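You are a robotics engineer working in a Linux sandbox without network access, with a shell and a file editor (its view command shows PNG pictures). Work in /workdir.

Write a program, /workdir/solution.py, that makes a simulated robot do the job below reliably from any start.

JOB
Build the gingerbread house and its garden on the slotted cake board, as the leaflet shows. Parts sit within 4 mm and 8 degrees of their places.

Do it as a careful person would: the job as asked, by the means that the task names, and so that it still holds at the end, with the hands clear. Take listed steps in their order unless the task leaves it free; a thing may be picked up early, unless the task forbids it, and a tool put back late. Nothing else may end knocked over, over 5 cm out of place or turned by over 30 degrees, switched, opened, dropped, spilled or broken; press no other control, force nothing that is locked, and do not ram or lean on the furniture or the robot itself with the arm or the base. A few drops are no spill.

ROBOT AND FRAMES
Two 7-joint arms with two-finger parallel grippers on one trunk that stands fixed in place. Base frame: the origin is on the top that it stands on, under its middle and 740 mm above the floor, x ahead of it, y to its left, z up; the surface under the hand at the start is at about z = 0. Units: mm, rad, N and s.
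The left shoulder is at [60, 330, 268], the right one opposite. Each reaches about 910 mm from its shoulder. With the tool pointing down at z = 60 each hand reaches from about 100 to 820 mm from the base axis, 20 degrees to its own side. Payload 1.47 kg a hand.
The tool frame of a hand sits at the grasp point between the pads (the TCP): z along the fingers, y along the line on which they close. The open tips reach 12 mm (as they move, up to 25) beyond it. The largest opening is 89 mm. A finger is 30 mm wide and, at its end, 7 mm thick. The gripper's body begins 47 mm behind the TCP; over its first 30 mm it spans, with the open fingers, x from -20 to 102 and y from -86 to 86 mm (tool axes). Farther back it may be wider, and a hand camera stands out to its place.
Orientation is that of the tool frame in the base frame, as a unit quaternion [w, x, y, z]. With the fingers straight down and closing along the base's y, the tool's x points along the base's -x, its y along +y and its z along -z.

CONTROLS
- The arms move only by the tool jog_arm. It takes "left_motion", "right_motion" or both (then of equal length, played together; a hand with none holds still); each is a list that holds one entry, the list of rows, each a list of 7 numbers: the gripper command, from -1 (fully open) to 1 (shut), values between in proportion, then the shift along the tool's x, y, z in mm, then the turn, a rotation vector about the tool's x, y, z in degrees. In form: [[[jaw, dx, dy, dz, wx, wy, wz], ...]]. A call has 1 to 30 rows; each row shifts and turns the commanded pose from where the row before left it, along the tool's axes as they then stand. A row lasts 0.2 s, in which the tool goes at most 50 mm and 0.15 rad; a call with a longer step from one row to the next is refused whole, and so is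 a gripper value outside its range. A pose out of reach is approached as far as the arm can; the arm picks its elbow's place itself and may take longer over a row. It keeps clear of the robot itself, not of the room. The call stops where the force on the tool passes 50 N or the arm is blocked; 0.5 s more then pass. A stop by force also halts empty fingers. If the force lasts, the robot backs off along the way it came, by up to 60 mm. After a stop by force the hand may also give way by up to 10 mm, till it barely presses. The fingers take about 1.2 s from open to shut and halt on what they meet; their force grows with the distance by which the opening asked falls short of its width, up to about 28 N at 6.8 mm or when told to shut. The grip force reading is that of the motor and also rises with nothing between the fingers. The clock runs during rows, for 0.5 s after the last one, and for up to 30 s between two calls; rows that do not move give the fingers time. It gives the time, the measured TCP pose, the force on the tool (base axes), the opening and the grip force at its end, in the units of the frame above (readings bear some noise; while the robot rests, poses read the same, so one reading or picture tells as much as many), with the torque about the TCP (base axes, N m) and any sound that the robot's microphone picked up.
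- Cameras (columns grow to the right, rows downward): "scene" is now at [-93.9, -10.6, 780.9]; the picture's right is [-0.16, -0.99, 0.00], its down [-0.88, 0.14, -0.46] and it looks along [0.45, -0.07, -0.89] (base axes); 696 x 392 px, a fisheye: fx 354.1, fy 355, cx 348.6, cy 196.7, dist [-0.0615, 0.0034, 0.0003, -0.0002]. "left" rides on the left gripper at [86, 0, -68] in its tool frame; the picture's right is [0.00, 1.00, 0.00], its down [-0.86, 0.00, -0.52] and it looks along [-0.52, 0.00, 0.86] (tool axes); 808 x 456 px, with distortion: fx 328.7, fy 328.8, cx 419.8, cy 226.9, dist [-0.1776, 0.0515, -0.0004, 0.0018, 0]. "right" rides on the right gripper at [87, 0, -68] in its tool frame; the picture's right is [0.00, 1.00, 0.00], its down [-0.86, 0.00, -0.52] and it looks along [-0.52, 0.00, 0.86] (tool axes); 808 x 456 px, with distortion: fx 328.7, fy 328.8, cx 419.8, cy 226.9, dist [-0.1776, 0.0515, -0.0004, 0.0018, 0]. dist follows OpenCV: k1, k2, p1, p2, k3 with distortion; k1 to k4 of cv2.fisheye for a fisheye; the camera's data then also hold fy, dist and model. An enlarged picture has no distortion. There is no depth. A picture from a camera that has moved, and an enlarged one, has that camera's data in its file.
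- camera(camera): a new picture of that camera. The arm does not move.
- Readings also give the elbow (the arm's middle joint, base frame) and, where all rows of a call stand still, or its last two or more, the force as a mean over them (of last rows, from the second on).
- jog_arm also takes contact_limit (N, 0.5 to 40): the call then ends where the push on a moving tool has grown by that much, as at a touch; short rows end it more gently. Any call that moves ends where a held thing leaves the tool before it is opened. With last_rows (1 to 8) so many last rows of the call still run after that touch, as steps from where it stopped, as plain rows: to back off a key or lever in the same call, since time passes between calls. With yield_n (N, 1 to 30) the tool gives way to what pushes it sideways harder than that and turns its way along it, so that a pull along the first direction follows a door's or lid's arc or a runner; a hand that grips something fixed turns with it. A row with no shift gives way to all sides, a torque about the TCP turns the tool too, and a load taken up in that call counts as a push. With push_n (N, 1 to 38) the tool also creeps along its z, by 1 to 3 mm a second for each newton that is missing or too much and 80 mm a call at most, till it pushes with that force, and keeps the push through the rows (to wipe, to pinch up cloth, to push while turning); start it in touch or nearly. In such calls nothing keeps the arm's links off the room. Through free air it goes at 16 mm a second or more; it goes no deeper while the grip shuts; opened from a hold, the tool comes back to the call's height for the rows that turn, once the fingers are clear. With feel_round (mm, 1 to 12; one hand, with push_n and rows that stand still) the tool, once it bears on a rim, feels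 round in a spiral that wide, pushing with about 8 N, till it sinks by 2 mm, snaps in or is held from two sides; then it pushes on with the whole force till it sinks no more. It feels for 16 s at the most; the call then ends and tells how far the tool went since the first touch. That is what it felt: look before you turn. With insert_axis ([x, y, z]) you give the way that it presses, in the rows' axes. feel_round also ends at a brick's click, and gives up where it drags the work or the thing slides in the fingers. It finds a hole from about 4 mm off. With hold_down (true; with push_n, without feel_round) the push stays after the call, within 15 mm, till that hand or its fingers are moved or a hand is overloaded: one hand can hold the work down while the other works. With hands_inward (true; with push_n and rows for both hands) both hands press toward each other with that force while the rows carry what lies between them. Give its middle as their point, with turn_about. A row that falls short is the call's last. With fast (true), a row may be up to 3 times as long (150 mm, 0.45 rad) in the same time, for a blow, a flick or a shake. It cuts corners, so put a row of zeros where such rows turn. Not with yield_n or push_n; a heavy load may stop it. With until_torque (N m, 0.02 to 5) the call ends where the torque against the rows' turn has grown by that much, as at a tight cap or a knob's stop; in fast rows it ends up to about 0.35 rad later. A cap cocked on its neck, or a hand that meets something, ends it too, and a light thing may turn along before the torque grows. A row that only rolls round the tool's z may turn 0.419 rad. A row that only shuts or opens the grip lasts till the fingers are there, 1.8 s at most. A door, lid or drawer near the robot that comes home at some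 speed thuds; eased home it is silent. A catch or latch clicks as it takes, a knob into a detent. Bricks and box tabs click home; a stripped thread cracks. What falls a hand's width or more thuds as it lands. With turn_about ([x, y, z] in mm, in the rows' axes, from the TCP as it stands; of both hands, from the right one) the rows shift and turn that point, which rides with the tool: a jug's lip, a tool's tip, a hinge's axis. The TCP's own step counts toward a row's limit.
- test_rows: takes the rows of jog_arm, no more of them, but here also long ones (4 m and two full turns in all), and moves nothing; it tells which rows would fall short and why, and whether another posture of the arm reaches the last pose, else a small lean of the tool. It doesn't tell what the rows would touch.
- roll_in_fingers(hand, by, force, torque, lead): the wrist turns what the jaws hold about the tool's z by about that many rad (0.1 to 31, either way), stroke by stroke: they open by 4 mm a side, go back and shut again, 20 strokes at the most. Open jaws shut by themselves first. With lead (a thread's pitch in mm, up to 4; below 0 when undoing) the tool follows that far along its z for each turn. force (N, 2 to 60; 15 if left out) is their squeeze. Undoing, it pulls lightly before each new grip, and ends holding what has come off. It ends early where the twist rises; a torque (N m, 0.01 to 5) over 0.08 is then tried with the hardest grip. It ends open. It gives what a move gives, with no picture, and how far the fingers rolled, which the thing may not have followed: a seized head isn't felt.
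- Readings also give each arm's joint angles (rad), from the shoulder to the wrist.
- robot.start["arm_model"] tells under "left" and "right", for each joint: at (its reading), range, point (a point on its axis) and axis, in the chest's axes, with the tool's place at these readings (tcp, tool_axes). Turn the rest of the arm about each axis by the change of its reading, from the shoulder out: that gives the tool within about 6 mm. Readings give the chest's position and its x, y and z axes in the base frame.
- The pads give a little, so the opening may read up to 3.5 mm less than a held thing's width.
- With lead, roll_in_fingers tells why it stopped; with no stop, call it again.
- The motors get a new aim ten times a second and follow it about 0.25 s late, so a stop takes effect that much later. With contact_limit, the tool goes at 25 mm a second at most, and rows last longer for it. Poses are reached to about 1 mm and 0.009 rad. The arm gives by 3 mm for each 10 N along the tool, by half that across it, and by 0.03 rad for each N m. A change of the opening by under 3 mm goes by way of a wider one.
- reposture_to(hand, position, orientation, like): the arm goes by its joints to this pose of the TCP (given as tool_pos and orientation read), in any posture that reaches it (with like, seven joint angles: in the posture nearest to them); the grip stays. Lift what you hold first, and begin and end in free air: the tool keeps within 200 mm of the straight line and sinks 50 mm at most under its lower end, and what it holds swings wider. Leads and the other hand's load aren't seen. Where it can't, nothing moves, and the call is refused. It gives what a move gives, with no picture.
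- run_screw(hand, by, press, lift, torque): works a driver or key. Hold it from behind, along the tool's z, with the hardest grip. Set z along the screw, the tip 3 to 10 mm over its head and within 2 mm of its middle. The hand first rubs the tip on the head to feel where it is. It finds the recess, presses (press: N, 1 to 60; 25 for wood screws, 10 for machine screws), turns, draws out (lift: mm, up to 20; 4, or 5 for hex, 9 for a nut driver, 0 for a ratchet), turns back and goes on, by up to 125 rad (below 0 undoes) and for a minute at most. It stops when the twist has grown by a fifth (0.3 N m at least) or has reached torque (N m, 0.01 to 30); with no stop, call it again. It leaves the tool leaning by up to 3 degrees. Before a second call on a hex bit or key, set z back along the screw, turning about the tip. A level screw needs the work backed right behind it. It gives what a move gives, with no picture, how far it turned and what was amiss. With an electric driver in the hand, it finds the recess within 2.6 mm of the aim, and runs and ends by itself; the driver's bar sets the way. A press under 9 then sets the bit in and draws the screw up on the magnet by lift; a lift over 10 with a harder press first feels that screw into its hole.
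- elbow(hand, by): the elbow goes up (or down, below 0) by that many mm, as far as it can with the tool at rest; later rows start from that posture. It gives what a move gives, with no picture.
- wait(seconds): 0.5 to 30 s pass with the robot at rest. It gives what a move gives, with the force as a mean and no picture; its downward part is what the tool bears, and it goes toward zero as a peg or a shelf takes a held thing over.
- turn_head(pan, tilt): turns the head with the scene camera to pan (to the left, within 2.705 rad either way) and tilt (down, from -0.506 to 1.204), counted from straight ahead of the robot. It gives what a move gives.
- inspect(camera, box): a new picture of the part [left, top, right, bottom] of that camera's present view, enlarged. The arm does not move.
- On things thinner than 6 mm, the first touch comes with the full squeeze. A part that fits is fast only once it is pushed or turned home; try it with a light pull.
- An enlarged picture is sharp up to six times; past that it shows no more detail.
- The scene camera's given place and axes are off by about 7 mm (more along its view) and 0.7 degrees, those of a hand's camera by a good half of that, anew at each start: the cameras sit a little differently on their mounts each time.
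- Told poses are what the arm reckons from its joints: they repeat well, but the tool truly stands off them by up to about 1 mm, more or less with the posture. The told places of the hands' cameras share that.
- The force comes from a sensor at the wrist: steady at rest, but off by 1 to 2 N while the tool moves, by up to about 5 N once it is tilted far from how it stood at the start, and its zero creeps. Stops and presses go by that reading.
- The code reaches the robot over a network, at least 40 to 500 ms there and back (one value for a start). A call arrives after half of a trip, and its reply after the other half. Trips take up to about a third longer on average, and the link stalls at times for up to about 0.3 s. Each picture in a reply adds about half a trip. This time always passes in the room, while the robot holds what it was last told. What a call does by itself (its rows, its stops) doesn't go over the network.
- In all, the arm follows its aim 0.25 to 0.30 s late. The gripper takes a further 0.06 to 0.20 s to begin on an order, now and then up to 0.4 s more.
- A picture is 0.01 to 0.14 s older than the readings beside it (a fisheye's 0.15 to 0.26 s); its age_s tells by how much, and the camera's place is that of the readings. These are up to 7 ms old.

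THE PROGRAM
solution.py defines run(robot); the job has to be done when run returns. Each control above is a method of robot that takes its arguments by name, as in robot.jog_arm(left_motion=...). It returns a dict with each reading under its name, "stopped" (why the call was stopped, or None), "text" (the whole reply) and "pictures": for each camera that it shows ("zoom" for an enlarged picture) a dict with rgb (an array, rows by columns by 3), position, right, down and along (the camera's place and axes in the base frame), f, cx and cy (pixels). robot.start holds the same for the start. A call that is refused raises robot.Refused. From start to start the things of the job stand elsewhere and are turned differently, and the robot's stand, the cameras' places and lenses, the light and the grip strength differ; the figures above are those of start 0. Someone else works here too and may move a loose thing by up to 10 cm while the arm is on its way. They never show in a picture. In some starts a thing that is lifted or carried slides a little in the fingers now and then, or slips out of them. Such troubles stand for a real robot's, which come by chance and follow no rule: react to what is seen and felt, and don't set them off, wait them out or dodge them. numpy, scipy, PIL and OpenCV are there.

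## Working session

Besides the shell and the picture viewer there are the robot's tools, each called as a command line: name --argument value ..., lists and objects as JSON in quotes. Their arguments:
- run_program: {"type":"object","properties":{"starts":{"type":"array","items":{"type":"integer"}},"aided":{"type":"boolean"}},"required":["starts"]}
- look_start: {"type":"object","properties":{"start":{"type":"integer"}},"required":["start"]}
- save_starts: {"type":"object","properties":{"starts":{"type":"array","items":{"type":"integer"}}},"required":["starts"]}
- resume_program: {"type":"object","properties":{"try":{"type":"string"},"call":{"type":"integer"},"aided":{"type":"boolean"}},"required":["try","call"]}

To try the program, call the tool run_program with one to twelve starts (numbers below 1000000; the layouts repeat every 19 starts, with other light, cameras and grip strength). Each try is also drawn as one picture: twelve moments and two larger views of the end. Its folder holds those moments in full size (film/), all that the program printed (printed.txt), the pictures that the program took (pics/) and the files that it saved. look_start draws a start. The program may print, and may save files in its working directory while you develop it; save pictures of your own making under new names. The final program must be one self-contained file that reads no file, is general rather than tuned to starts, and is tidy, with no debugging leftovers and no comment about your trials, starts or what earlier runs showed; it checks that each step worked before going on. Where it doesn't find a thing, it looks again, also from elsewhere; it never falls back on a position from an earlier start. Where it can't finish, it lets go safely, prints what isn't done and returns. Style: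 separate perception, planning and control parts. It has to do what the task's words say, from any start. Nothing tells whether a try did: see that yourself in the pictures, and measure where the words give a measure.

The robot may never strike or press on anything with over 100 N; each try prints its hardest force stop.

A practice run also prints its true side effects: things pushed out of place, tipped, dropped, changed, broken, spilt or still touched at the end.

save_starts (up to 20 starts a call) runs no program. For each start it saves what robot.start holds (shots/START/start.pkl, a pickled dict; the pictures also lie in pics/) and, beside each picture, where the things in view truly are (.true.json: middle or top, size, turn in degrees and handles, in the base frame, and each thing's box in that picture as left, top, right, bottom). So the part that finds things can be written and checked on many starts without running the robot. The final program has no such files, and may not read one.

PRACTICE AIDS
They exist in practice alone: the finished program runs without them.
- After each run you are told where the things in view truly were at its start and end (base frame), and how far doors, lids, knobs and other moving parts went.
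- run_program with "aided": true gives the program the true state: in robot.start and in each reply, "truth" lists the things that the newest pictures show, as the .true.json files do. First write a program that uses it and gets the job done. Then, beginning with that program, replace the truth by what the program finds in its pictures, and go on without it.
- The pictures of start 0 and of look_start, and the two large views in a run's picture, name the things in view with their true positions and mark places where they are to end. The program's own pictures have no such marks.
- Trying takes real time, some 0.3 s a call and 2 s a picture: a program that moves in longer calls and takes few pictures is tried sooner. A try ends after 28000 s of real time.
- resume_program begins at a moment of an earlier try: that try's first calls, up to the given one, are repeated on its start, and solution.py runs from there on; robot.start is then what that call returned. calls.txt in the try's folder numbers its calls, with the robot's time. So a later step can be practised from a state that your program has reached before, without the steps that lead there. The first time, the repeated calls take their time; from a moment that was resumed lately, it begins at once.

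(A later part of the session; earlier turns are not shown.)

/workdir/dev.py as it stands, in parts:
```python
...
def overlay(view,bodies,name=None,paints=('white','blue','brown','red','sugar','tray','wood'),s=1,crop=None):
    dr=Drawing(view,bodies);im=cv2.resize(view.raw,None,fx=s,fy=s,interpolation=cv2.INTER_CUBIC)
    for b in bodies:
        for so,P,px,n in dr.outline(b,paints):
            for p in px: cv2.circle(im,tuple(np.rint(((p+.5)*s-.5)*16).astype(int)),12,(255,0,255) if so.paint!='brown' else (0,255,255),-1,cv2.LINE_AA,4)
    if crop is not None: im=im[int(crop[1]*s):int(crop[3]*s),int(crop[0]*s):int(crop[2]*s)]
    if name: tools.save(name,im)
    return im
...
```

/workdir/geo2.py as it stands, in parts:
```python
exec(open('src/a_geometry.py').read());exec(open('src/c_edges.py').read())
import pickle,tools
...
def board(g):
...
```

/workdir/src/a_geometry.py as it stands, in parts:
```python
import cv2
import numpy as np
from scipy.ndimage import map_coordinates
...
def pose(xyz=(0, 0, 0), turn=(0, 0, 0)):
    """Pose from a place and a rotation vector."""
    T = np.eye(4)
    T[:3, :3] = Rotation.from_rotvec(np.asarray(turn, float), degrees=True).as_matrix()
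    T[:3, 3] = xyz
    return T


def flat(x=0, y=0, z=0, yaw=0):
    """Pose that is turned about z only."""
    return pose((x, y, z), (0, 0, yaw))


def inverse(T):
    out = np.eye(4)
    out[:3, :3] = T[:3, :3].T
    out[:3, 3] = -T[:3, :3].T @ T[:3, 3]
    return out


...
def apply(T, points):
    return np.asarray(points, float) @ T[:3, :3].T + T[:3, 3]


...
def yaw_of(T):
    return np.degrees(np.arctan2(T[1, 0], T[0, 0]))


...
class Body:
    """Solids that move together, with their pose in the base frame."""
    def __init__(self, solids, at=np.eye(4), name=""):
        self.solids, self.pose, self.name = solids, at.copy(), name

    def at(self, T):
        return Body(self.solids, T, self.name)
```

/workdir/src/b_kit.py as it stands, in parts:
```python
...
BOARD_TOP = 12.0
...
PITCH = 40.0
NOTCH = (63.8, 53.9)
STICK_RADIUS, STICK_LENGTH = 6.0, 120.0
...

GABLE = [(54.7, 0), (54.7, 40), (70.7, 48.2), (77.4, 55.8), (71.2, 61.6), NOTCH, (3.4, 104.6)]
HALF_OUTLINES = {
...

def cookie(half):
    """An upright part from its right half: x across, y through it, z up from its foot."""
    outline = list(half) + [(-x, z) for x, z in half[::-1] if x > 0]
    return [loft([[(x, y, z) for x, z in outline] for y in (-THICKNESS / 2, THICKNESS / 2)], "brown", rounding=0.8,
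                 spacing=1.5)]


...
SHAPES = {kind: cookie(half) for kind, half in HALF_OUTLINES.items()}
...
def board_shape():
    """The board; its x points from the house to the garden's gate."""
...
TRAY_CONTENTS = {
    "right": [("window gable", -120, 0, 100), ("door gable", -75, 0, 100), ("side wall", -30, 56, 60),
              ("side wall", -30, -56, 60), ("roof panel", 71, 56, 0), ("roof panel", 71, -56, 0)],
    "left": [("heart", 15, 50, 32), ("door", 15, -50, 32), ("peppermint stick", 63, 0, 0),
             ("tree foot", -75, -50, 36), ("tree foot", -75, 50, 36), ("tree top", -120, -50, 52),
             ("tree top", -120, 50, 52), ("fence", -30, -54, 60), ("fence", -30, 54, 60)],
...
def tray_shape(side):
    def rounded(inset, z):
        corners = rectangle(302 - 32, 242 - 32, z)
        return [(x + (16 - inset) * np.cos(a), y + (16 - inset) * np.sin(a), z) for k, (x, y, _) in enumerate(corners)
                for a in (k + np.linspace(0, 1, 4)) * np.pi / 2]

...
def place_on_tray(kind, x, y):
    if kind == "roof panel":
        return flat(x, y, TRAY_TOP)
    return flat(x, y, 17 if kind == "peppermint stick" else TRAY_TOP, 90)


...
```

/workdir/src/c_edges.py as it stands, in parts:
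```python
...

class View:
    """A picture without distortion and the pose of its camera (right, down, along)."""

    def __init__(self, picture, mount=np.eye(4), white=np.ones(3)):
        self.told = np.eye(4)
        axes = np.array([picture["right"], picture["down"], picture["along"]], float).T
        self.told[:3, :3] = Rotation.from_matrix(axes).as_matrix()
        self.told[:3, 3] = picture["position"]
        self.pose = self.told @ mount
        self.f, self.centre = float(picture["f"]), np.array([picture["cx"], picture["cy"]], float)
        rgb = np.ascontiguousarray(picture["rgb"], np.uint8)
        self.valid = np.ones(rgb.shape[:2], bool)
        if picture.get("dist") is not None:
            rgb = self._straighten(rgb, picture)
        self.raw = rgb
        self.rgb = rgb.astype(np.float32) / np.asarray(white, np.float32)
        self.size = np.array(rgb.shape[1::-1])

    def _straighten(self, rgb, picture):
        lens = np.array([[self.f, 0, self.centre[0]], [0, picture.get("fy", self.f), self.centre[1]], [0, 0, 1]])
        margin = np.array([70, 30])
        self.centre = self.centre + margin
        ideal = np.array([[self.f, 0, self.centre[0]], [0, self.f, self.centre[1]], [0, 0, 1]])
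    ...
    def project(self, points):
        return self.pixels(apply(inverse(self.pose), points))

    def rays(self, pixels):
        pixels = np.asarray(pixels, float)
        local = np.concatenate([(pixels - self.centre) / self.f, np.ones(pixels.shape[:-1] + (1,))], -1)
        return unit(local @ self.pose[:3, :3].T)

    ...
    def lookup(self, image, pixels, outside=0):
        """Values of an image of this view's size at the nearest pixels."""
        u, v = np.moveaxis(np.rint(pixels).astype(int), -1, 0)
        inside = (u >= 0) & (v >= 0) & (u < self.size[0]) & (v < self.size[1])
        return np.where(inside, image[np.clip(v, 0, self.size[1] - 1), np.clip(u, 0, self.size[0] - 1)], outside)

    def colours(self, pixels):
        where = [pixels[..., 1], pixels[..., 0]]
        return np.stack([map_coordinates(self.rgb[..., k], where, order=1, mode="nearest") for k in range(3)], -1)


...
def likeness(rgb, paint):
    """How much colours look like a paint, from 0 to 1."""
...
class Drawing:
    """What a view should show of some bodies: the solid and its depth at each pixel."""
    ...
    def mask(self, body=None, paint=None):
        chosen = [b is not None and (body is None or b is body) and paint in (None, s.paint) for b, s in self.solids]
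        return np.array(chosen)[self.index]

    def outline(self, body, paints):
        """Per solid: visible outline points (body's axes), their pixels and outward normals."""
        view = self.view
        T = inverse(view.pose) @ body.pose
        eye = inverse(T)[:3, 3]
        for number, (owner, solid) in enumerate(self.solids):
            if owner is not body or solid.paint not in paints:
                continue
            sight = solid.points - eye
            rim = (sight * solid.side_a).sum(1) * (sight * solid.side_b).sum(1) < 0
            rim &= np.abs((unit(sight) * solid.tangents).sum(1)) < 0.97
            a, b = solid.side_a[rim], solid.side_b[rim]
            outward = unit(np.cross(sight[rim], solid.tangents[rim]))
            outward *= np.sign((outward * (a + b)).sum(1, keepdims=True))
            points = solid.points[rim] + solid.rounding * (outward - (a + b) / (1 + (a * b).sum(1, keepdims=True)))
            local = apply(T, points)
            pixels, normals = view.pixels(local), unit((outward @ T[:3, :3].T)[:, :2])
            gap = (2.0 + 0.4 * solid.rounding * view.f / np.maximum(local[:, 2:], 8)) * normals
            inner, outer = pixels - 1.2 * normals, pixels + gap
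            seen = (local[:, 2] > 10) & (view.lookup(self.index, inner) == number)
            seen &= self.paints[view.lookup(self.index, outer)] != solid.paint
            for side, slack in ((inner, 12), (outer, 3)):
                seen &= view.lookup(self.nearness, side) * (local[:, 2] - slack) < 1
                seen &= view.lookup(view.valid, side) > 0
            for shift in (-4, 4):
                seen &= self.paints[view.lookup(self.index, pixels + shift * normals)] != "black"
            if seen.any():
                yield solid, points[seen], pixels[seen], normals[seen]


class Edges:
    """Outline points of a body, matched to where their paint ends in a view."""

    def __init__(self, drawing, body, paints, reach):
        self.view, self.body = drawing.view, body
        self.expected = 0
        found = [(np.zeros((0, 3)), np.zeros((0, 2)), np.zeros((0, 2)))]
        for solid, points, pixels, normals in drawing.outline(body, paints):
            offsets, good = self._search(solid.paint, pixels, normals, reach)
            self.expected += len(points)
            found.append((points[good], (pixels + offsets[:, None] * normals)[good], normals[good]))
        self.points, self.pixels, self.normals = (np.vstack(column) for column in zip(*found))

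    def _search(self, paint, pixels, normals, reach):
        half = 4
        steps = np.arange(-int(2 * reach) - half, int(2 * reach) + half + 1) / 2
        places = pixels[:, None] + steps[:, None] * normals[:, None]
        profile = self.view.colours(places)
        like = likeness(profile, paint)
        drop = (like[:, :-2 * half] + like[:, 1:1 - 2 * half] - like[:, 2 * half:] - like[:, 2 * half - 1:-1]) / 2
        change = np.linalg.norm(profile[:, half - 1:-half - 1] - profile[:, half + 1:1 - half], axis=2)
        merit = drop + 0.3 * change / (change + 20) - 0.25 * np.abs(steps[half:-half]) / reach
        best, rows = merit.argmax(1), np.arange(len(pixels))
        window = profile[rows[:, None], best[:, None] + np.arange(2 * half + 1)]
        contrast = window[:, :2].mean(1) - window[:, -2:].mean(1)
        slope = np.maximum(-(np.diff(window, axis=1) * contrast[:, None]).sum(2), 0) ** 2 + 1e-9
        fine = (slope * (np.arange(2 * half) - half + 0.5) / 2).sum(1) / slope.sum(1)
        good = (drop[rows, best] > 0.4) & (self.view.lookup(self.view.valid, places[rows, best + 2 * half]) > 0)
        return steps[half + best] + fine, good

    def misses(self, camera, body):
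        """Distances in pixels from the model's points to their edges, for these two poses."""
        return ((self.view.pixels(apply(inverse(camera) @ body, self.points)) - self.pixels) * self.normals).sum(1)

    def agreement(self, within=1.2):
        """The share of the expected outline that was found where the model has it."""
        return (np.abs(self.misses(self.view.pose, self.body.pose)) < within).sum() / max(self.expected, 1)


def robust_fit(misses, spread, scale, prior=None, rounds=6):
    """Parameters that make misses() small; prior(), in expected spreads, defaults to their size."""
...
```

View /workdir/v/ov.png

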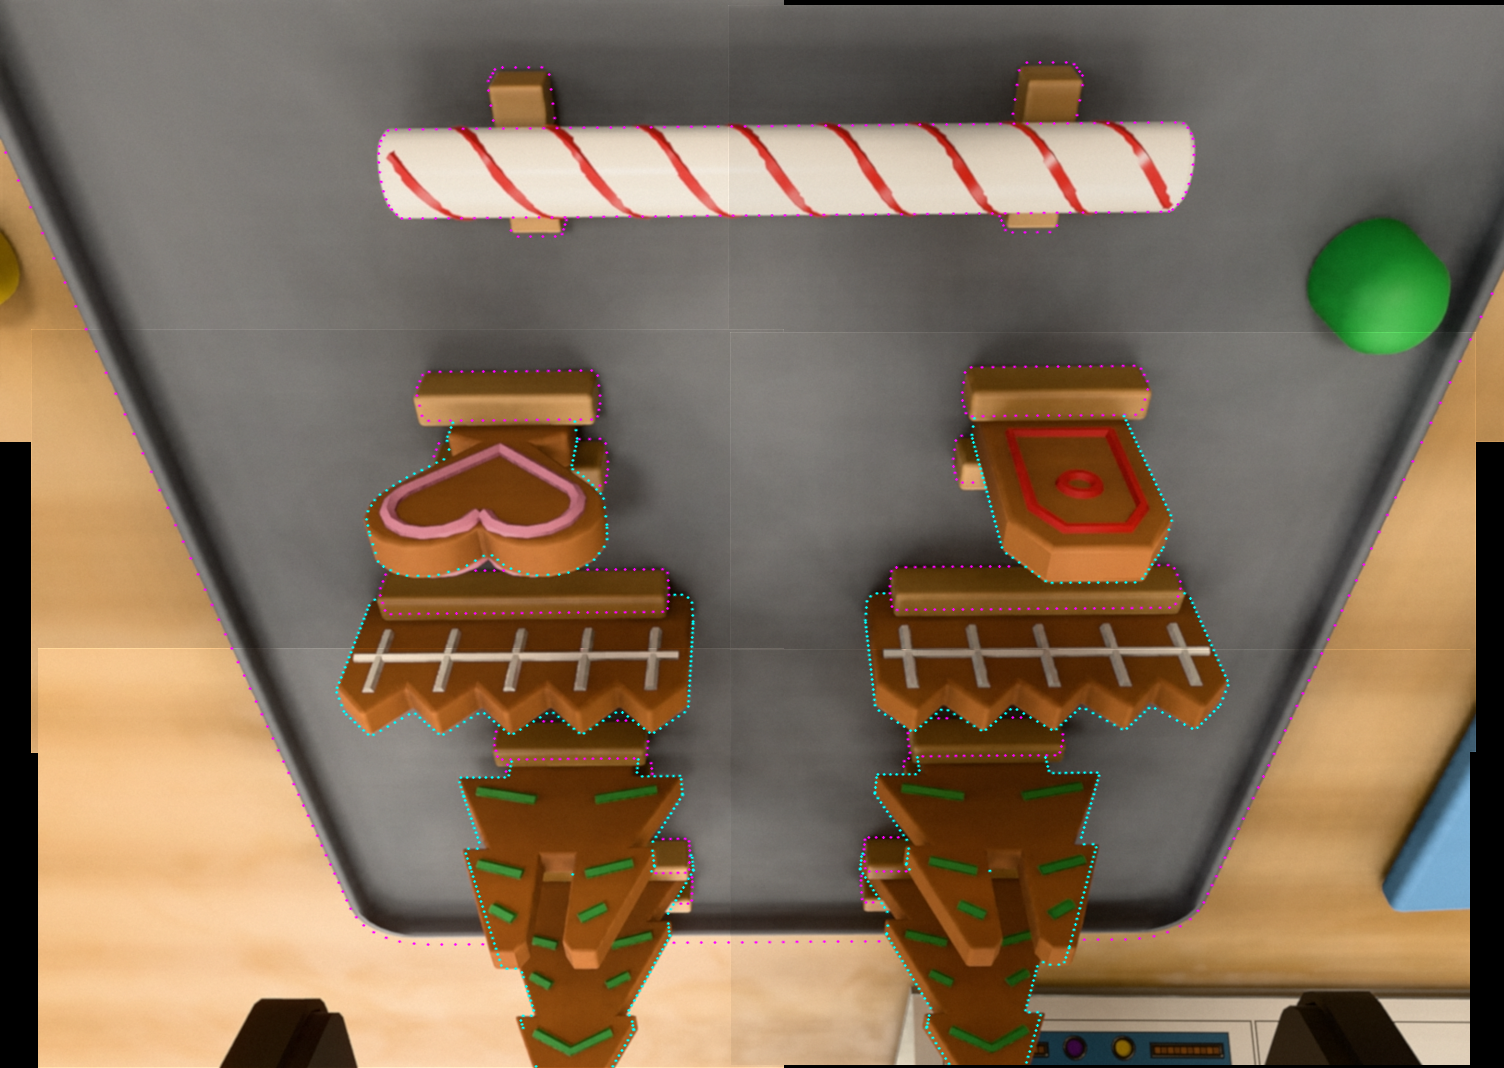

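```bash
cd /workdir; python3 - <<'EOF'
s=open('src/b_kit.py').read()
a=s.index('GABLE = [');b=s.index('def cookie')
s=s[:a]+'''GABLE = [(54.7, 0), (54.8, 39.9), (70.9, 48.1), (77.5, 55.6), (71.4, 60.8), NOTCH, (3.6, 104.5)]
HALF_OUTLINES = {
    "window gable": GABLE,
    "door gable": [(9.5, 52), (15, 39.5), (15, 0)] + GABLE,
    "side wall": [(42.4, 0), (42.4, 60.2)],
    "heart": [(10, 0), (11, 1.5), (11, 11.5), (6.4, 15.6), (15.9, 26.1), (19.5, 31.2), (19.8, 36.5), (18, 41.2),
              (13.3, 44.3), (8, 45), (3.2, 42.8), (0, 39.2)],
    "door": [(12.3, 0), (13.4, 1.5), (13.4, 39), (7.8, 47.7)],
    "tree foot": [(15, 0), (15, 12), (27, 12), (15.5, 34), (22, 34), (11, 62), (6, 62), (3.9, 58.7), (3.9, 36)],
    "tree top": [(3.9, 24), (3.9, 3.3), (5.8, 0), (27, 0), (15.5, 22), (22, 22), (10, 50), (15, 50), (1.9, 77.8)],
    "fence": [(33.7, 0), (35, 1.5), (35, 29), (28, 36.8), (21, 28.8), (14, 36.8), (7, 28.8), (0, 36.8)],
}


'''+s[b:]
s=s.replace("NOTCH = (63.8, 53.9)","NOTCH = (64.3, 53.6)").replace("302 - 32, 242 - 32","300 - 32, 240 - 32")
open('src/b_kit.py','w').write(s)

s=open('src/c_edges.py').read()
s=s.replace('''    def __init__(self, picture, mount=np.eye(4), white=np.ones(3)):
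        self.told = np.eye(4)
        axes = np.array([picture["right"], picture["down"], picture["along"]], float).T
        self.told[:3, :3] = Rotation.from_matrix(axes).as_matrix()
        self.told[:3, 3] = picture["position"]
        self.pose = self.told @ mount
''','''    def __init__(self, picture, camera=None):
        self.camera = camera
        self.told = camera_pose(picture)
        self.pose = self.told.copy()
''').replace('''        self.rgb = rgb.astype(np.float32) / np.asarray(white, np.float32)
        self.size = np.array(rgb.shape[1::-1])
''','''        self.size = np.array(rgb.shape[1::-1])
        self.balance(np.ones(3))

    def balance(self, cast):
        self.rgb = cv2.GaussianBlur(self.raw.astype(np.float32), (3, 3), 0.6) / np.asarray(cast, np.float32)
''').replace('''class View:
''','''def camera_pose(picture):
    axes = np.array([picture["right"], picture["down"], picture["along"]], float).T
    return pose(picture["position"], Rotation.from_matrix(axes).as_rotvec(degrees=True))


class View:
''').replace('''    def rays(self''','''    def scale(self, point):
        """Pixels per mm at a point."""
        return self.f / max(apply(inverse(self.pose), point)[2], 60.0)

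    def rays(self''')
a=s.index('class Edges:')
s=s[:a]+'''class Edges:
    """Outline points of a body, matched to where their paint ends in a view within reach mm."""

    def __init__(self, drawing, body, reach):
        self.view, self.body = drawing.view, body
        scale = self.view.scale(body.middle)
        self.noise = np.hypot(0.4, 0.2 * scale)
        self.expected = 0
        found = [(np.zeros((0, 3)), np.zeros((0, 2)), np.zeros((0, 2)))]
        for solid, points, pixels, normals in drawing.outline(body):
            offsets, good = self._search(solid.paint, pixels, normals, max(2.0, reach * scale))
            self.expected += len(points)
            found.append((points[good], (pixels + offsets[:, None] * normals)[good], normals[good]))
        self.points, self.pixels, self.normals = (np.vstack(column) for column in zip(*found))

    def _search(self, paint, pixels, normals, reach):
        half = 5
        steps = np.arange(-int(2 * reach) - half, int(2 * reach) + half + 1) / 2
        places = pixels[:, None] + steps[:, None] * normals[:, None]
        profile = self.view.colours(places)
        like = likeness(profile, paint)
        count = len(steps) - 2 * half
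        drop = (like[:, 1:count + 1] + like[:, 2:count + 2] - like[:, -count - 1:-1] - like[:, -count:]) / 2
        change = np.linalg.norm(profile[:, half - 1:-half - 1] - profile[:, half + 1:1 - half], axis=2)
        merit = drop + 0.5 * change / (change + 20) - 0.25 * np.abs(steps[half:-half]) / reach
        best, rows = merit.argmax(1), np.arange(len(pixels))
        window = profile[rows[:, None], best[:, None] + np.arange(2 * half + 1)]
        contrast = window[:, 1:3].mean(1) - window[:, -3:-1].mean(1)
        slope = np.maximum(-(np.diff(window, axis=1) * contrast[:, None]).sum(2), 0) ** 2 + 1e-9
        fine = (slope * (np.arange(2 * half) - half + 0.5) / 2).sum(1) / slope.sum(1)
        good = (drop[rows, best] > 0.35) & (self.view.lookup(self.view.valid, places[rows, best + 2 * half]) > 0)
        return steps[half + best] + fine, good

    def misses(self):
        """How far the model's points now lie from their edges, in units of the noise."""
        pixels = self.view.pixels(apply(inverse(self.view.pose) @ self.body.pose, self.points))
        return ((pixels - self.pixels) * self.normals).sum(1) / self.noise


def agreement(edges):
    """The share of the expected outline that was found where the model has it."""
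    return sum((np.abs(e.misses()) < 2.5).sum() for e in edges) / max(sum(e.expected for e in edges), 12)


def fit(place, spread, views, targets, scenery, reaches, x=None):
    """Finds the parameters for place(), which sets poses, that lay the targets' outlines on the pictures' edges.

    Each parameter is held toward zero by its expected spread. Gives the last edge matches.
    """
    spread = np.asarray(spread, float)
    x = np.zeros(len(spread)) if x is None else x / spread

    def misses(z):
        place(z * spread)
        return np.concatenate([e.misses() for e in edges])

    for reach in reaches:
        place(x * spread)
        drawings = [Drawing(view, targets + scenery(view)) for view in views]
        edges = [Edges(drawing, body, reach) for drawing in drawings for body in targets]
        now = misses(x)
        slopes = np.array([misses(x + step) - now for step in 1e-3 * np.eye(len(x))]).T / 1e-3
        for tolerance in np.geomspace(max(1.5, 2 * reach), 1.5, 6):
            weighted = slopes * (EDGE_WEIGHT / (1 + (now / tolerance) ** 2))[:, None]
            x = x - np.linalg.solve(weighted.T @ slopes + np.eye(len(x)), weighted.T @ now + x)
            now = misses(x)
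    return edges
'''
s=s.replace("def outline(self, body, paints):","def outline(self, body):").replace("solid.paint not in paints:","solid.paint not in TRACKED_PAINTS:")
s=s.replace("\n\ndef camera_pose",'''
TRACKED_PAINTS = ("white", "brown", "red", "sugar", "tray", "green", "yellow", "purple")
EDGE_WEIGHT = 0.15  # neighbouring edge points share their errors


def camera_pose''',1)
open('src/c_edges.py','w').write(s)
s=open('src/a_geometry.py').read()
s=s.replace('''        self.solids, self.pose, self.name = solids, at.copy(), name
''','''        self.solids, self.pose, self.name = solids, at.copy(), name
        corners = np.vstack([solid.vertices for solid in solids])
        self.low, self.high = corners.min(0), corners.max(0)

    @property
    def middle(self):
        return apply(self.pose, (self.low + self.high) / 2)

    def box(self, margin=0.0):
        """The corners of the box around it."""
        return apply(self.pose, list(itertools.product(*zip(self.low - margin, self.high + margin))))

    def points(self):
        """Points along all its edges."""
        return apply(self.pose, np.vstack([solid.points for solid in self.solids]))
''').replace("import cv2\n","import itertools\n\nimport cv2\n")
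open('src/a_geometry.py','w').write(s)
s=open('dev.py').read()
s=s.replace("dr.outline(b,paints)","dr.outline(b)")
open('dev.py','w').write(s)
EOF
cat > src/d_find.py <<'EOF'


# ============================================================================
# Perception: finding things
# ============================================================================

MAP_STEP = 3.0


def top_map(view, z, centre, size, score):
    """score(colours) over a patch of the level z, 0 where it is out of view; rows run along x."""
    x, y = (c + np.arange(-s / 2, s / 2, MAP_STEP) for c, s in zip(centre, size))
    grid = np.stack(np.meshgrid(x, y, [z], indexing="ij"), -1)[:, :, 0]
    pixels = view.project(grid)
    return (score(view.colours(pixels)) * view.lookup(view.valid, pixels)).astype(np.float32), grid


def match_pattern(field, grid, pattern, radius, yaws):
    """The pose at which pattern(x, y) fits a top map best, and how well, up to 1."""
    n = int(radius / MAP_STEP)
    x, y = np.meshgrid(*[np.arange(-n, n + 1) * MAP_STEP] * 2, indexing="ij")
    field, best = np.pad(field, n), (-1.0, None)
    for yaw in yaws:
        c, s = np.cos(np.radians(yaw)), np.sin(np.radians(yaw))
        template = pattern(c * x + s * y, c * y - s * x).astype(np.float32)
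        scores = cv2.matchTemplate(field, template, cv2.TM_CCORR) / np.abs(template).sum()
        i, j = np.unravel_index(scores.argmax(), scores.shape)
        if scores[i, j] > best[0]:
            best = scores[i, j], flat(*grid[i, j, :2], 0, yaw)
    return best[1], best[0]


def plate_pattern(x, y, length, width, border):
    """+1 on a rectangle, -1 on a border around it."""
    beyond = np.maximum(np.abs(x) - length / 2, np.abs(y) - width / 2)
    return np.where(beyond < 0, 1.0, np.where(beyond < border, -1.0, 0.0))


def find_board(view):
    """The board's rough pose, or None."""
    def pattern(x, y):
        return plate_pattern(x, y, 230, 280, 15) * np.where((np.abs(x + 50) < 54) & (np.abs(y) < 60), -1, 1)

    field, grid = top_map(view, BOARD_TOP, (520, 0), (760, 1000), lambda rgb: 2 * likeness(rgb, "blue") - 1)
    found, score = match_pattern(field, grid, pattern, 205, np.arange(-45, 46, 3))
    return found if score > 0.45 else None


def find_tray(view, near):
    """The rough pose of the tray that lies nearest to a place, or None."""
    def score(rgb):
        return 2 * np.maximum(likeness(rgb, "tray"), likeness(rgb, "brown")) - 1

    def pattern(x, y):
        plate = plate_pattern(x, y, 300, 240, 14)
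        return np.where(plate < 0, 3 * plate, plate)

    field, grid = top_map(view, 8, near[:2], (600, 540), score)
    found, score = match_pattern(field, grid, pattern, 215, np.arange(-30, 31, 2))
    return found if score > 0.35 else None


def colour_cast(view, board):
    """A camera's gains, from the white of the board."""
    drawing = Drawing(view, [board])
    floor = cv2.erode(drawing.mask(paint="white").astype(np.uint8), np.ones((7, 7), np.uint8)) & view.valid
    white = np.median(view.raw[floor > 0], 0) if floor.sum() > 50 else ICING
    gains = white / ICING
    return gains / gains[1]


ICING = np.array([229.0, 221.0, 204.0])


def shift_bodies(bodies, pivot, axes):
    """place() for fit(): moves bodies together by the chosen twist components about a pivot."""
    held = [inverse(pivot) @ body.pose for body in bodies]

    def place(x):
        twist = np.zeros(6)
        twist[list(axes)] = x
        for body, relative in zip(bodies, held):
            body.pose = pivot @ pose(twist[:3], twist[3:]) @ relative
    return place


def shift_view(view):
    """place() for fit(): moves a view's camera."""
    rest = view.pose.copy()

    def place(x):
        view.pose = rest @ pose(x[:3], x[3:])
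    return place
EOF
cat > t1.py <<'EOF'
from dev import *
import sys
BS=board_shape();TS={s:tray_shape(s) for s in ('left','right')}
stats={}
for s in range(19):
    d=pickle.load(open(f'shots/{s}/start.pkl','rb'))
    T={t['name']:t for c in ['scene','left','right'] for t in json.load(open(f'shots/{s}/pics/000_{c}.true.json'))['things']}
    tb=T['slotted cake board'];o=f"{s} L{d['left_tool_pos']} R{d['right_tool_pos']} {d['left_orientation']}" if s in(12,) else f'{s}'
    for cam in ['scene','left','right']:
        v=View(d['pictures'][cam],cam);P=find_board(v)
        if P is None: o+=f' | {cam} none';continue
        B=Body(BS,P);o+=f" | {cam} {(P[:2,3]-tb['centre'][:2]).round()} {yaw_of(P)+90-tb['yaw']:.0f}"
        if cam=='scene': continue
        es=fit(shift_bodies([B],P,(0,1,5)),[10,10,4],[v],[B],lambda v:[],(6,3))
        es=fit(shift_view(v),[4,4,4,.5,.5,.5],[v],[B],lambda v:[],(3,1.5));cast=colour_cast(v,B)
        o+=f' a{agreement(es):.2f}'
        sg=1 if cam=='left' else -1
        Q=find_tray(v,apply(B.pose,[0,sg*300,0]))
        if Q is None: o+=' notray';continue
        tray=Body(TS[cam],Q);parts=[Body(SHAPES[k],Q@place_on_tray(k,x,y),k) for k,x,y,_ in TRAY_CONTENTS[cam]]
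        es=fit(shift_bodies([tray]+parts,Q,(0,1,5)),[10,10,4],[v],[tray]+parts,lambda v:[B],(8,4,2))
        p=parts[1];o+=f" T{(p.middle-T['gingerbread '+p.name]['centre'])[:2].round()} a{agreement(es):.2f}"
        dr=Drawing(v,[B,tray]+parts,);raw=v.rgb
        rec={'cast':cast}
        for paint in ['white','blue','brown','tray','wood','red','sugar','table']:
            if paint=='table':
                g=apply(B.pose,[[-135-a,b,0] for a in range(0,20,2) for b in range(-130,130,3)]);c=v.colours(v.project(g))
            else: c=raw[(cv2.erode(dr.mask(paint=paint).astype(np.uint8),np.ones((3,3),np.uint8))&v.valid)>0]
            rec[paint]=c
        stats[s,cam]=rec
    print(o)
pickle.dump(stats,open('v/stats.pkl','wb'))
print([(s,pickle.load(open(f'shots/{s}/start.pkl','rb'))['left_tool_pos'],pickle.load(open(f'shots/{s}/start.pkl','rb'))['right_tool_pos']) for s in range(19)])
EOF
time python3 t1.py
```

```text
0 | scene [-2.  7.] 0 | left [-2.  7.] 0 a0.79 T[-4.  8.] a0.70 | right [-2.  1.] 0 a0.75 T[-2. -2.] a0.64
1 | scene [ 4. -4.] 0 | left [-5. -4.] 0 a0.86 T[-4. -5.] a0.73 | right [-5. -1.] 0 a0.81 T[-2. -2.] a0.73
2 | scene [-10.   6.] -2 | left [-1.  0.] 1 a0.82 T[-2.  2.] a0.80 | right [-4.  0.] -2 a0.76 T[-0.  0.] a0.68
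3 | scene [-1. 23.] 2 | left [-4.  2.] -1 a0.86 T[-3.  2.] a0.76 | right [ 8. -1.] -1 a0.83 T[11. -0.] a0.67
4 | scene [ -2. -10.] -2 | left [-2. -1.] -2 a0.88 T[ 1. -0.] a0.74 | right [-2.  2.] -2 a0.74 T[2. 2.] a0.68
5 | scene [-3.  5.] 1 | left [0. 2.] 1 a0.80 T[ 2. -1.] a0.70 | right [-3.  2.] 1 a0.81 T[-0. -1.] a0.69
6 | scene [-5. -2.] 1 | left [-2. -2.] 1 a0.85 T[-1. -2.] a0.76 | right [-2.  4.] 1 a0.78 T[1. 2.] a0.74
7 | scene [ 9. -5.] 1 | left [-6.  1.] 1 a0.76 T[-5.  3.] a0.74 | right [-6. -5.] -2 a0.81 T[-5. -5.] a0.57
8 | scene [-2. 22.] 0 | left [ 4. -2.] 0 a0.80 T[ 6. -2.] a0.76 | right [-5.  4.] 0 a0.90 T[-4.  4.] a0.71
9 | scene [-6. -1.] -2 | left [-3.  2.] 1 a0.90 T[ 3. -1.] a0.78 | right [-3.  2.] 1 a0.82 T[-0.  3.] a0.66
10 | scene [-5.  8.] 2 | left [-5. -1.] -1 a0.81 T[-3. -2.] a0.78 | right [-2. -1.] -1 a0.71 T[2. 1.] a0.72
11 | scene [-2. 15.] 1 | left [  1. -12.] 1 a0.84 T[  5. -12.] a0.77 | right [-5. -3.] 1 a0.79 T[-8. -5.] a0.69
12 L[367.4, 744.9, 247.2] R[452.7, -96.5, 246.6] [0.0, 0.001, 1.0, 0.0] | scene [ 0. -8.] -1 | left none | right [-3. -2.] -1 a0.79 T[-6. -5.] a0.68
13 | scene [-2. -6.] 0 | left [-2. -3.] 0 a0.85 T[ 1. -5.] a0.77 | right [-2.  0.] 0 a0.88 T[ 1. -2.] a0.69
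14 | scene [-2. -7.] 0 | left [-5. -1.] 0 a0.76 T[-3. -3.] a0.72 | right [-5. -1.] 0 a0.74 T[-6. -3.] a0.69
15 | scene [ 1. 19.] 1 | left [-5. -2.] 1 a0.78 T[-7.  1.] a0.73 | right [7. 7.] 1 a0.85 T[15.  6.] a0.70
16 | scene [ 4. -4.] -2 | left [-8.  2.] -2 a0.80 T[-6.  3.] a0.74 | right [-2.  5.] 1 a0.78 T[6. 3.] a0.73
17 | scene [12.  6.] 1 | left [3. 3.] 1 a0.72 T[2. 2.] a0.75 | right [0. 3.] 1 a0.73 T[1. 2.] a0.65
18 | scene [4. 0.] 0 | left [-2. -3.] 0 a0.79 T[-0. -2.] a0.75 | right [-8.  0.] 0 a0.86 T[-6.  1.] a0.80
[(0, [349.3, 177.3, 339.0], [445.2, -126.3, 255.7]), (1, [439.9, 143.4, 269.5], [357.4, -160.1, 344.3]), (2, [406.5, 221.0, 274.3], [434.7, -160.0, 290.6]), (3, [418.2, 198.5, 303.8], [380.8, -91.4, 316.8]), (4, [368.5, 132.7, 317.9], [423.5, -188.3, 288.2]), (5, [424.4, 185.1, 249.2], [428.4, -175.5, 259.7]), (6, [434.6, 158.4, 282.9], [368.7, -132.6, 311.4]), (7, [358.0, 158.9, 334.4], [370.8, -126.4, 301.5]), (8, [372.0, 122.2, 335.7], [491.3, -278.9, 257.4]), (9, [410.7, 212.4, 262.9], [461.0, -176.1, 253.4]), (10, [441.0, 139.2, 268.9], [407.1, -220.4, 264.8]), (11, [420.7, 192.8, 283.2], [370.0, -129.6, 342.5]), (12, [367.4, 744.9, 247.2], [452.7, -96.5, 246.6]), (13, [420.3, 193.6, 270.0], [361.9, -149.5, 351.5]), (14, [448.1, 116.0, 259.9], [418.0, -199.2, 284.3]), (15, [348.2, 179.5, 334.1], [379.6, -95.0, 314.9]), (16, [353.3, 168.3, 349.0], [369.6, -129.6, 301.7]), (17, [383.4, 80.2, 354.1], [402.0, -229.3, 309.1]), (18, [370.5, 126.9, 337.4], [459.0, -325.9, 251.7])]
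real	0m11.348s
user	0m11.400s
sys	0m0.276s
```

```bash
cd /workdir && ls && cat src/a_geometry.py src/b_kit.py
```

```text
dev.py
exp1.py
exp2.py
exp3.py
explib.py
geo1.py
geo2.py
geo3.py
geo4.py
geo5.py
geo6.py
geo7.py
geo8.py
geo9.py
pics
runs
shots
solution.py
src
start0
t1.py
tools.py
v
import itertools

import cv2
import numpy as np
from scipy.ndimage import map_coordinates
from scipy.spatial.transform import Rotation

# ============================================================================
# Geometry: poses are 4 x 4 matrices, lengths mm, angles degrees
# ============================================================================


def pose(xyz=(0, 0, 0), turn=(0, 0, 0)):
    """Pose from a place and a rotation vector."""
    T = np.eye(4)
    T[:3, :3] = Rotation.from_rotvec(np.asarray(turn, float), degrees=True).as_matrix()
    T[:3, 3] = xyz
    return T


def flat(x=0, y=0, z=0, yaw=0):
    """Pose that is turned about z only."""
    return pose((x, y, z), (0, 0, yaw))


def inverse(T):
    out = np.eye(4)
    out[:3, :3] = T[:3, :3].T
    out[:3, 3] = -T[:3, :3].T @ T[:3, 3]
    return out


def moved(T, shift):
    """T shifted along the base's axes."""
    return pose(shift) @ T


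def apply(T, points):
    return np.asarray(points, float) @ T[:3, :3].T + T[:3, 3]


def turn_of(T):
    return Rotation.from_matrix(T[:3, :3]).as_rotvec(degrees=True)


def twist_of(T):
    """The six numbers that pose() makes T from."""
    return np.r_[T[:3, 3], turn_of(T)]


def yaw_of(T):
    return np.degrees(np.arctan2(T[1, 0], T[0, 0]))


def wrap(angle, period=360.0):
    return (angle + period / 2) % period - period / 2


def unit(v):
    v = np.asarray(v, float)
    return v / (np.linalg.norm(v, axis=-1, keepdims=True) + 1e-12)


class Solid:
    """A closed polyhedron of one paint, with sample points along its edges."""

    def __init__(self, vertices, faces, paint, rounding=0.0, spacing=2.0):
        self.vertices = np.asarray(vertices, float)
        self.paint, self.rounding = paint, rounding
        areas = np.array([np.cross(self.vertices[f], np.roll(self.vertices[f], -1, 0)).sum(0) for f in faces])
        if sum(a @ self.vertices[f[0]] for a, f in zip(areas, faces)) < 0:
            faces, areas = [f[::-1] for f in faces], -areas
        self.faces, self.normals = faces, unit(areas)
        self.offsets = np.array([n @ self.vertices[f[0]] for n, f in zip(self.normals, faces)])
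        owner = {(a, b): k for k, f in enumerate(faces) for a, b in zip(f, f[1:] + f[:1])}
        samples = []
        for (a, b), k in owner.items():
            if a < b and self.normals[k] @ self.normals[owner[b, a]] < 0.9999:
                start, span = self.vertices[a], self.vertices[b] - self.vertices[a]
                count = max(1, int(np.linalg.norm(span) / spacing))
                samples += [(start + span * (i + 0.5) / count, unit(span), self.normals[k], self.normals[owner[b, a]])
                            for i in range(count)]
        self.points, self.tangents, self.side_a, self.side_b = np.array(samples).transpose(1, 0, 2)


def loft(loops, paint, closed=False, at=np.eye(4), **options):
    """Solid through loops of equally many points; closed joins the last to the first."""
    n, count = len(loops[0]), len(loops)
    faces = [[k * n + i, k * n + (i + 1) % n, (k + 1) % count * n + (i + 1) % n, (k + 1) % count * n + i]
             for k in range(count if closed else count - 1) for i in range(n)]
    if not closed:
        faces += [list(range(n))[::-1], list(range((count - 1) * n, count * n))]
    return Solid(apply(at, np.vstack(loops)), faces, paint, **options)


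def rectangle(length, width, z):
    return [(sx * length / 2, sy * width / 2, z) for sx, sy in ((1, 1), (-1, 1), (-1, -1), (1, -1))]


def circle(radius, z, count=24):
    return [(radius * np.cos(a), radius * np.sin(a), z) for a in np.arange(count) * 2 * np.pi / count]


def block(length, width, low, high, paint, **options):
    return loft([rectangle(length, width, low), rectangle(length, width, high)], paint, **options)


def lathe(profile, paint, **options):
    return loft([circle(radius, z) for radius, z in profile], paint, **options)


class Body:
    """Solids that move together, with their pose in the base frame."""

    def __init__(self, solids, at=np.eye(4), name=""):
        self.solids, self.pose, self.name = solids, at.copy(), name
        corners = np.vstack([solid.vertices for solid in solids])
        self.low, self.high = corners.min(0), corners.max(0)

    @property
    def middle(self):
        return apply(self.pose, (self.low + self.high) / 2)

    def box(self, margin=0.0):
        """The corners of the box around it."""
        return apply(self.pose, list(itertools.product(*zip(self.low - margin, self.high + margin))))

    def points(self):
        """Points along all its edges."""
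        return apply(self.pose, np.vstack([solid.points for solid in self.solids]))

    def at(self, T):
        return Body(self.solids, T, self.name)


# ============================================================================
# The kit: shapes of the board, the trays and the parts, and the leaflet's places
# ============================================================================

THICKNESS = 7.0
BOARD_TOP = 12.0
TRAY_TOP = 4.3
SLOT_DEPTH = 10.5
PITCH = 40.0
NOTCH = (64.3, 53.6)
STICK_RADIUS, STICK_LENGTH = 6.0, 120.0
GUMDROP_RADIUS, GUMDROP_HEIGHT = 9.0, 22.0
KNOB_RADIUS, KNOB_TOP = 10.0, 21.0

GABLE = [(54.7, 0), (54.8, 39.9), (70.9, 48.1), (77.5, 55.6), (71.4, 60.8), NOTCH, (3.6, 104.5)]
HALF_OUTLINES = {
    "window gable": GABLE,
    "door gable": [(9.5, 52), (15, 39.5), (15, 0)] + GABLE,
    "side wall": [(42.4, 0), (42.4, 60.2)],
    "heart": [(10, 0), (11, 1.5), (11, 11.5), (6.4, 15.6), (15.9, 26.1), (19.5, 31.2), (19.8, 36.5), (18, 41.2),
              (13.3, 44.3), (8, 45), (3.2, 42.8), (0, 39.2)],
    "door": [(12.3, 0), (13.4, 1.5), (13.4, 39), (7.8, 47.7)],
    "tree foot": [(15, 0), (15, 12), (27, 12), (15.5, 34), (22, 34), (11, 62), (6, 62), (3.9, 58.7), (3.9, 36)],
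    "tree top": [(3.9, 24), (3.9, 3.3), (5.8, 0), (27, 0), (15.5, 22), (22, 22), (10, 50), (15, 50), (1.9, 77.8)],
    "fence": [(33.7, 0), (35, 1.5), (35, 29), (28, 36.8), (21, 28.8), (14, 36.8), (7, 28.8), (0, 36.8)],
}


def cookie(half):
    """An upright part from its right half: x across, y through it, z up from its foot."""
    outline = list(half) + [(-x, z) for x, z in half[::-1] if x > 0]
    return [loft([[(x, y, z) for x, z in outline] for y in (-THICKNESS / 2, THICKNESS / 2)], "brown", rounding=0.8,
                 spacing=1.5)]


def gumdrop_shape(paint):
    return [lathe([(9, 0), (8.8, 12), (7.6, 17), (5, 20.5), (1.5, GUMDROP_HEIGHT)], paint, spacing=1.5)]


SHAPES = {kind: cookie(half) for kind, half in HALF_OUTLINES.items()}
SHAPES["roof panel"] = [block(124, 82, 0, THICKNESS, "brown", rounding=0.8),
                        lathe([(KNOB_RADIUS, THICKNESS), (KNOB_RADIUS, 18), (8, KNOB_TOP)], "red")]
SHAPES["peppermint stick"] = [lathe([(5, -60), (6, -59), (6, 59), (5, 60)], "sugar", at=pose(turn=(0, 90, 0)))]

SLOTS = {"right tree": (flat(-15, -108, BOARD_TOP, 90), 38.8), "left tree": (flat(20, 108, BOARD_TOP, 90), 38.8),
         "heart": (flat(43, -70, BOARD_TOP, 90), 30.8), "door": (flat(26, 25, BOARD_TOP, 25), 35.8),
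         "right fence": (flat(96, -94, BOARD_TOP, 90), 78.8), "left fence": (flat(96, 94, BOARD_TOP, 90), 78.8)}
RINGS = {"red": flat(63, -26, BOARD_TOP), "green": flat(63, 26, BOARD_TOP),
         "yellow": flat(98, -26, BOARD_TOP), "purple": flat(98, 26, BOARD_TOP)}
HOUSE = flat(-50, 0, BOARD_TOP)


def board_shape():
    """The board; its x points from the house to the garden's gate."""
    def frame(length, width, height, at):
        loops = [rectangle(length, width, 0), rectangle(length, width, height),
                 rectangle(length - 8.2, width - 8.2, height - 1.3), rectangle(length - 8.2, width - 8.2, 0)]
        return loft(loops, "white", closed=True, at=at, spacing=3)

    floor = [rectangle(85.4, 95.4, 0), rectangle(85.4, 95.4, 9.5), rectangle(82.4, 92.4, 11)]
    ring = [circle(12.6, 0), circle(12.6, 4.9), circle(9.6, 3.9), circle(9.6, 0)]
    return ([block(230, 280, 0, BOARD_TOP, "blue", rounding=2.5, spacing=4), frame(108.8, 119, 10.3, HOUSE),
             loft(floor, "white", at=HOUSE, spacing=3)]
            + [frame(length, 15.7, 8.6, at) for at, length in SLOTS.values()]
            + [loft(ring, "white", closed=True, at=at, spacing=9) for at in RINGS.values()])


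# What each tray holds: kind, x, y and the length of the rails that it stands between.
TRAY_CONTENTS = {
    "right": [("window gable", -120, 0, 100), ("door gable", -75, 0, 100), ("side wall", -30, 56, 60),
              ("side wall", -30, -56, 60), ("roof panel", 71, 56, 0), ("roof panel", 71, -56, 0)],
    "left": [("heart", 15, 50, 32), ("door", 15, -50, 32), ("peppermint stick", 63, 0, 0),
             ("tree foot", -75, -50, 36), ("tree foot", -75, 50, 36), ("tree top", -120, -50, 52),
             ("tree top", -120, 50, 52), ("fence", -30, -54, 60), ("fence", -30, 54, 60)],
}


def tray_shape(side):
    def rounded(inset, z):
        corners = rectangle(300 - 32, 240 - 32, z)
        return [(x + (16 - inset) * np.cos(a), y + (16 - inset) * np.sin(a), z) for k, (x, y, _) in enumerate(corners)
                for a in (k + np.linspace(0, 1, 4)) * np.pi / 2]

    solids = [loft([rounded(3, 0), rounded(0, 10), rounded(3, 10), rounded(6, TRAY_TOP)], "tray", spacing=4)]
    for kind, x, y, rail in TRAY_CONTENTS[side]:
        if rail:
            solids += [block(6, rail, TRAY_TOP, TRAY_TOP + 7, "wood", at=flat(x + dx, y)) for dx in (-7, 7)]
        elif kind == "peppermint stick":
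            solids += [block(22, 8, TRAY_TOP, TRAY_TOP + 8, "wood", at=flat(x, y + dy)) for dy in (-40, 40)]
    return solids


def place_on_tray(kind, x, y):
    if kind == "roof panel":
        return flat(x, y, TRAY_TOP)
    return flat(x, y, 17 if kind == "peppermint stick" else TRAY_TOP, 90)


def fingertip_reach(opening):
    """How far the fingertips stand beyond the TCP; the fingers swing on links."""
    return np.sqrt(53.5 ** 2 - (opening / 2 - 10) ** 2) - 28.9


def gripper_shape(opening):
    """The hand, in its tool frame."""
    tip, pad = fingertip_reach(opening), opening / 2
    solids = [block(60, 100, -150, -47, "shell")]
    for side in (1, -1):
        def section(inner, outer, z, half_width=15.0):
            return [(x, side * (pad + y), z) for x, y in ((half_width, inner), (-half_width, inner),
                                                          (-half_width, outer), (half_width, outer))]
        solids += [loft([section(0, 7, tip, 13), section(0, 7, tip - 2), section(0, 7, tip - 40)], "black"),
                   loft([section(7, 12, tip - 14), section(7, 12, tip - 40)], "black"),
                   loft([section(0, 12, tip - 40), section(0, 32, tip - 60), section(10, 46, tip - 70)], "black")]
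    return solids
```

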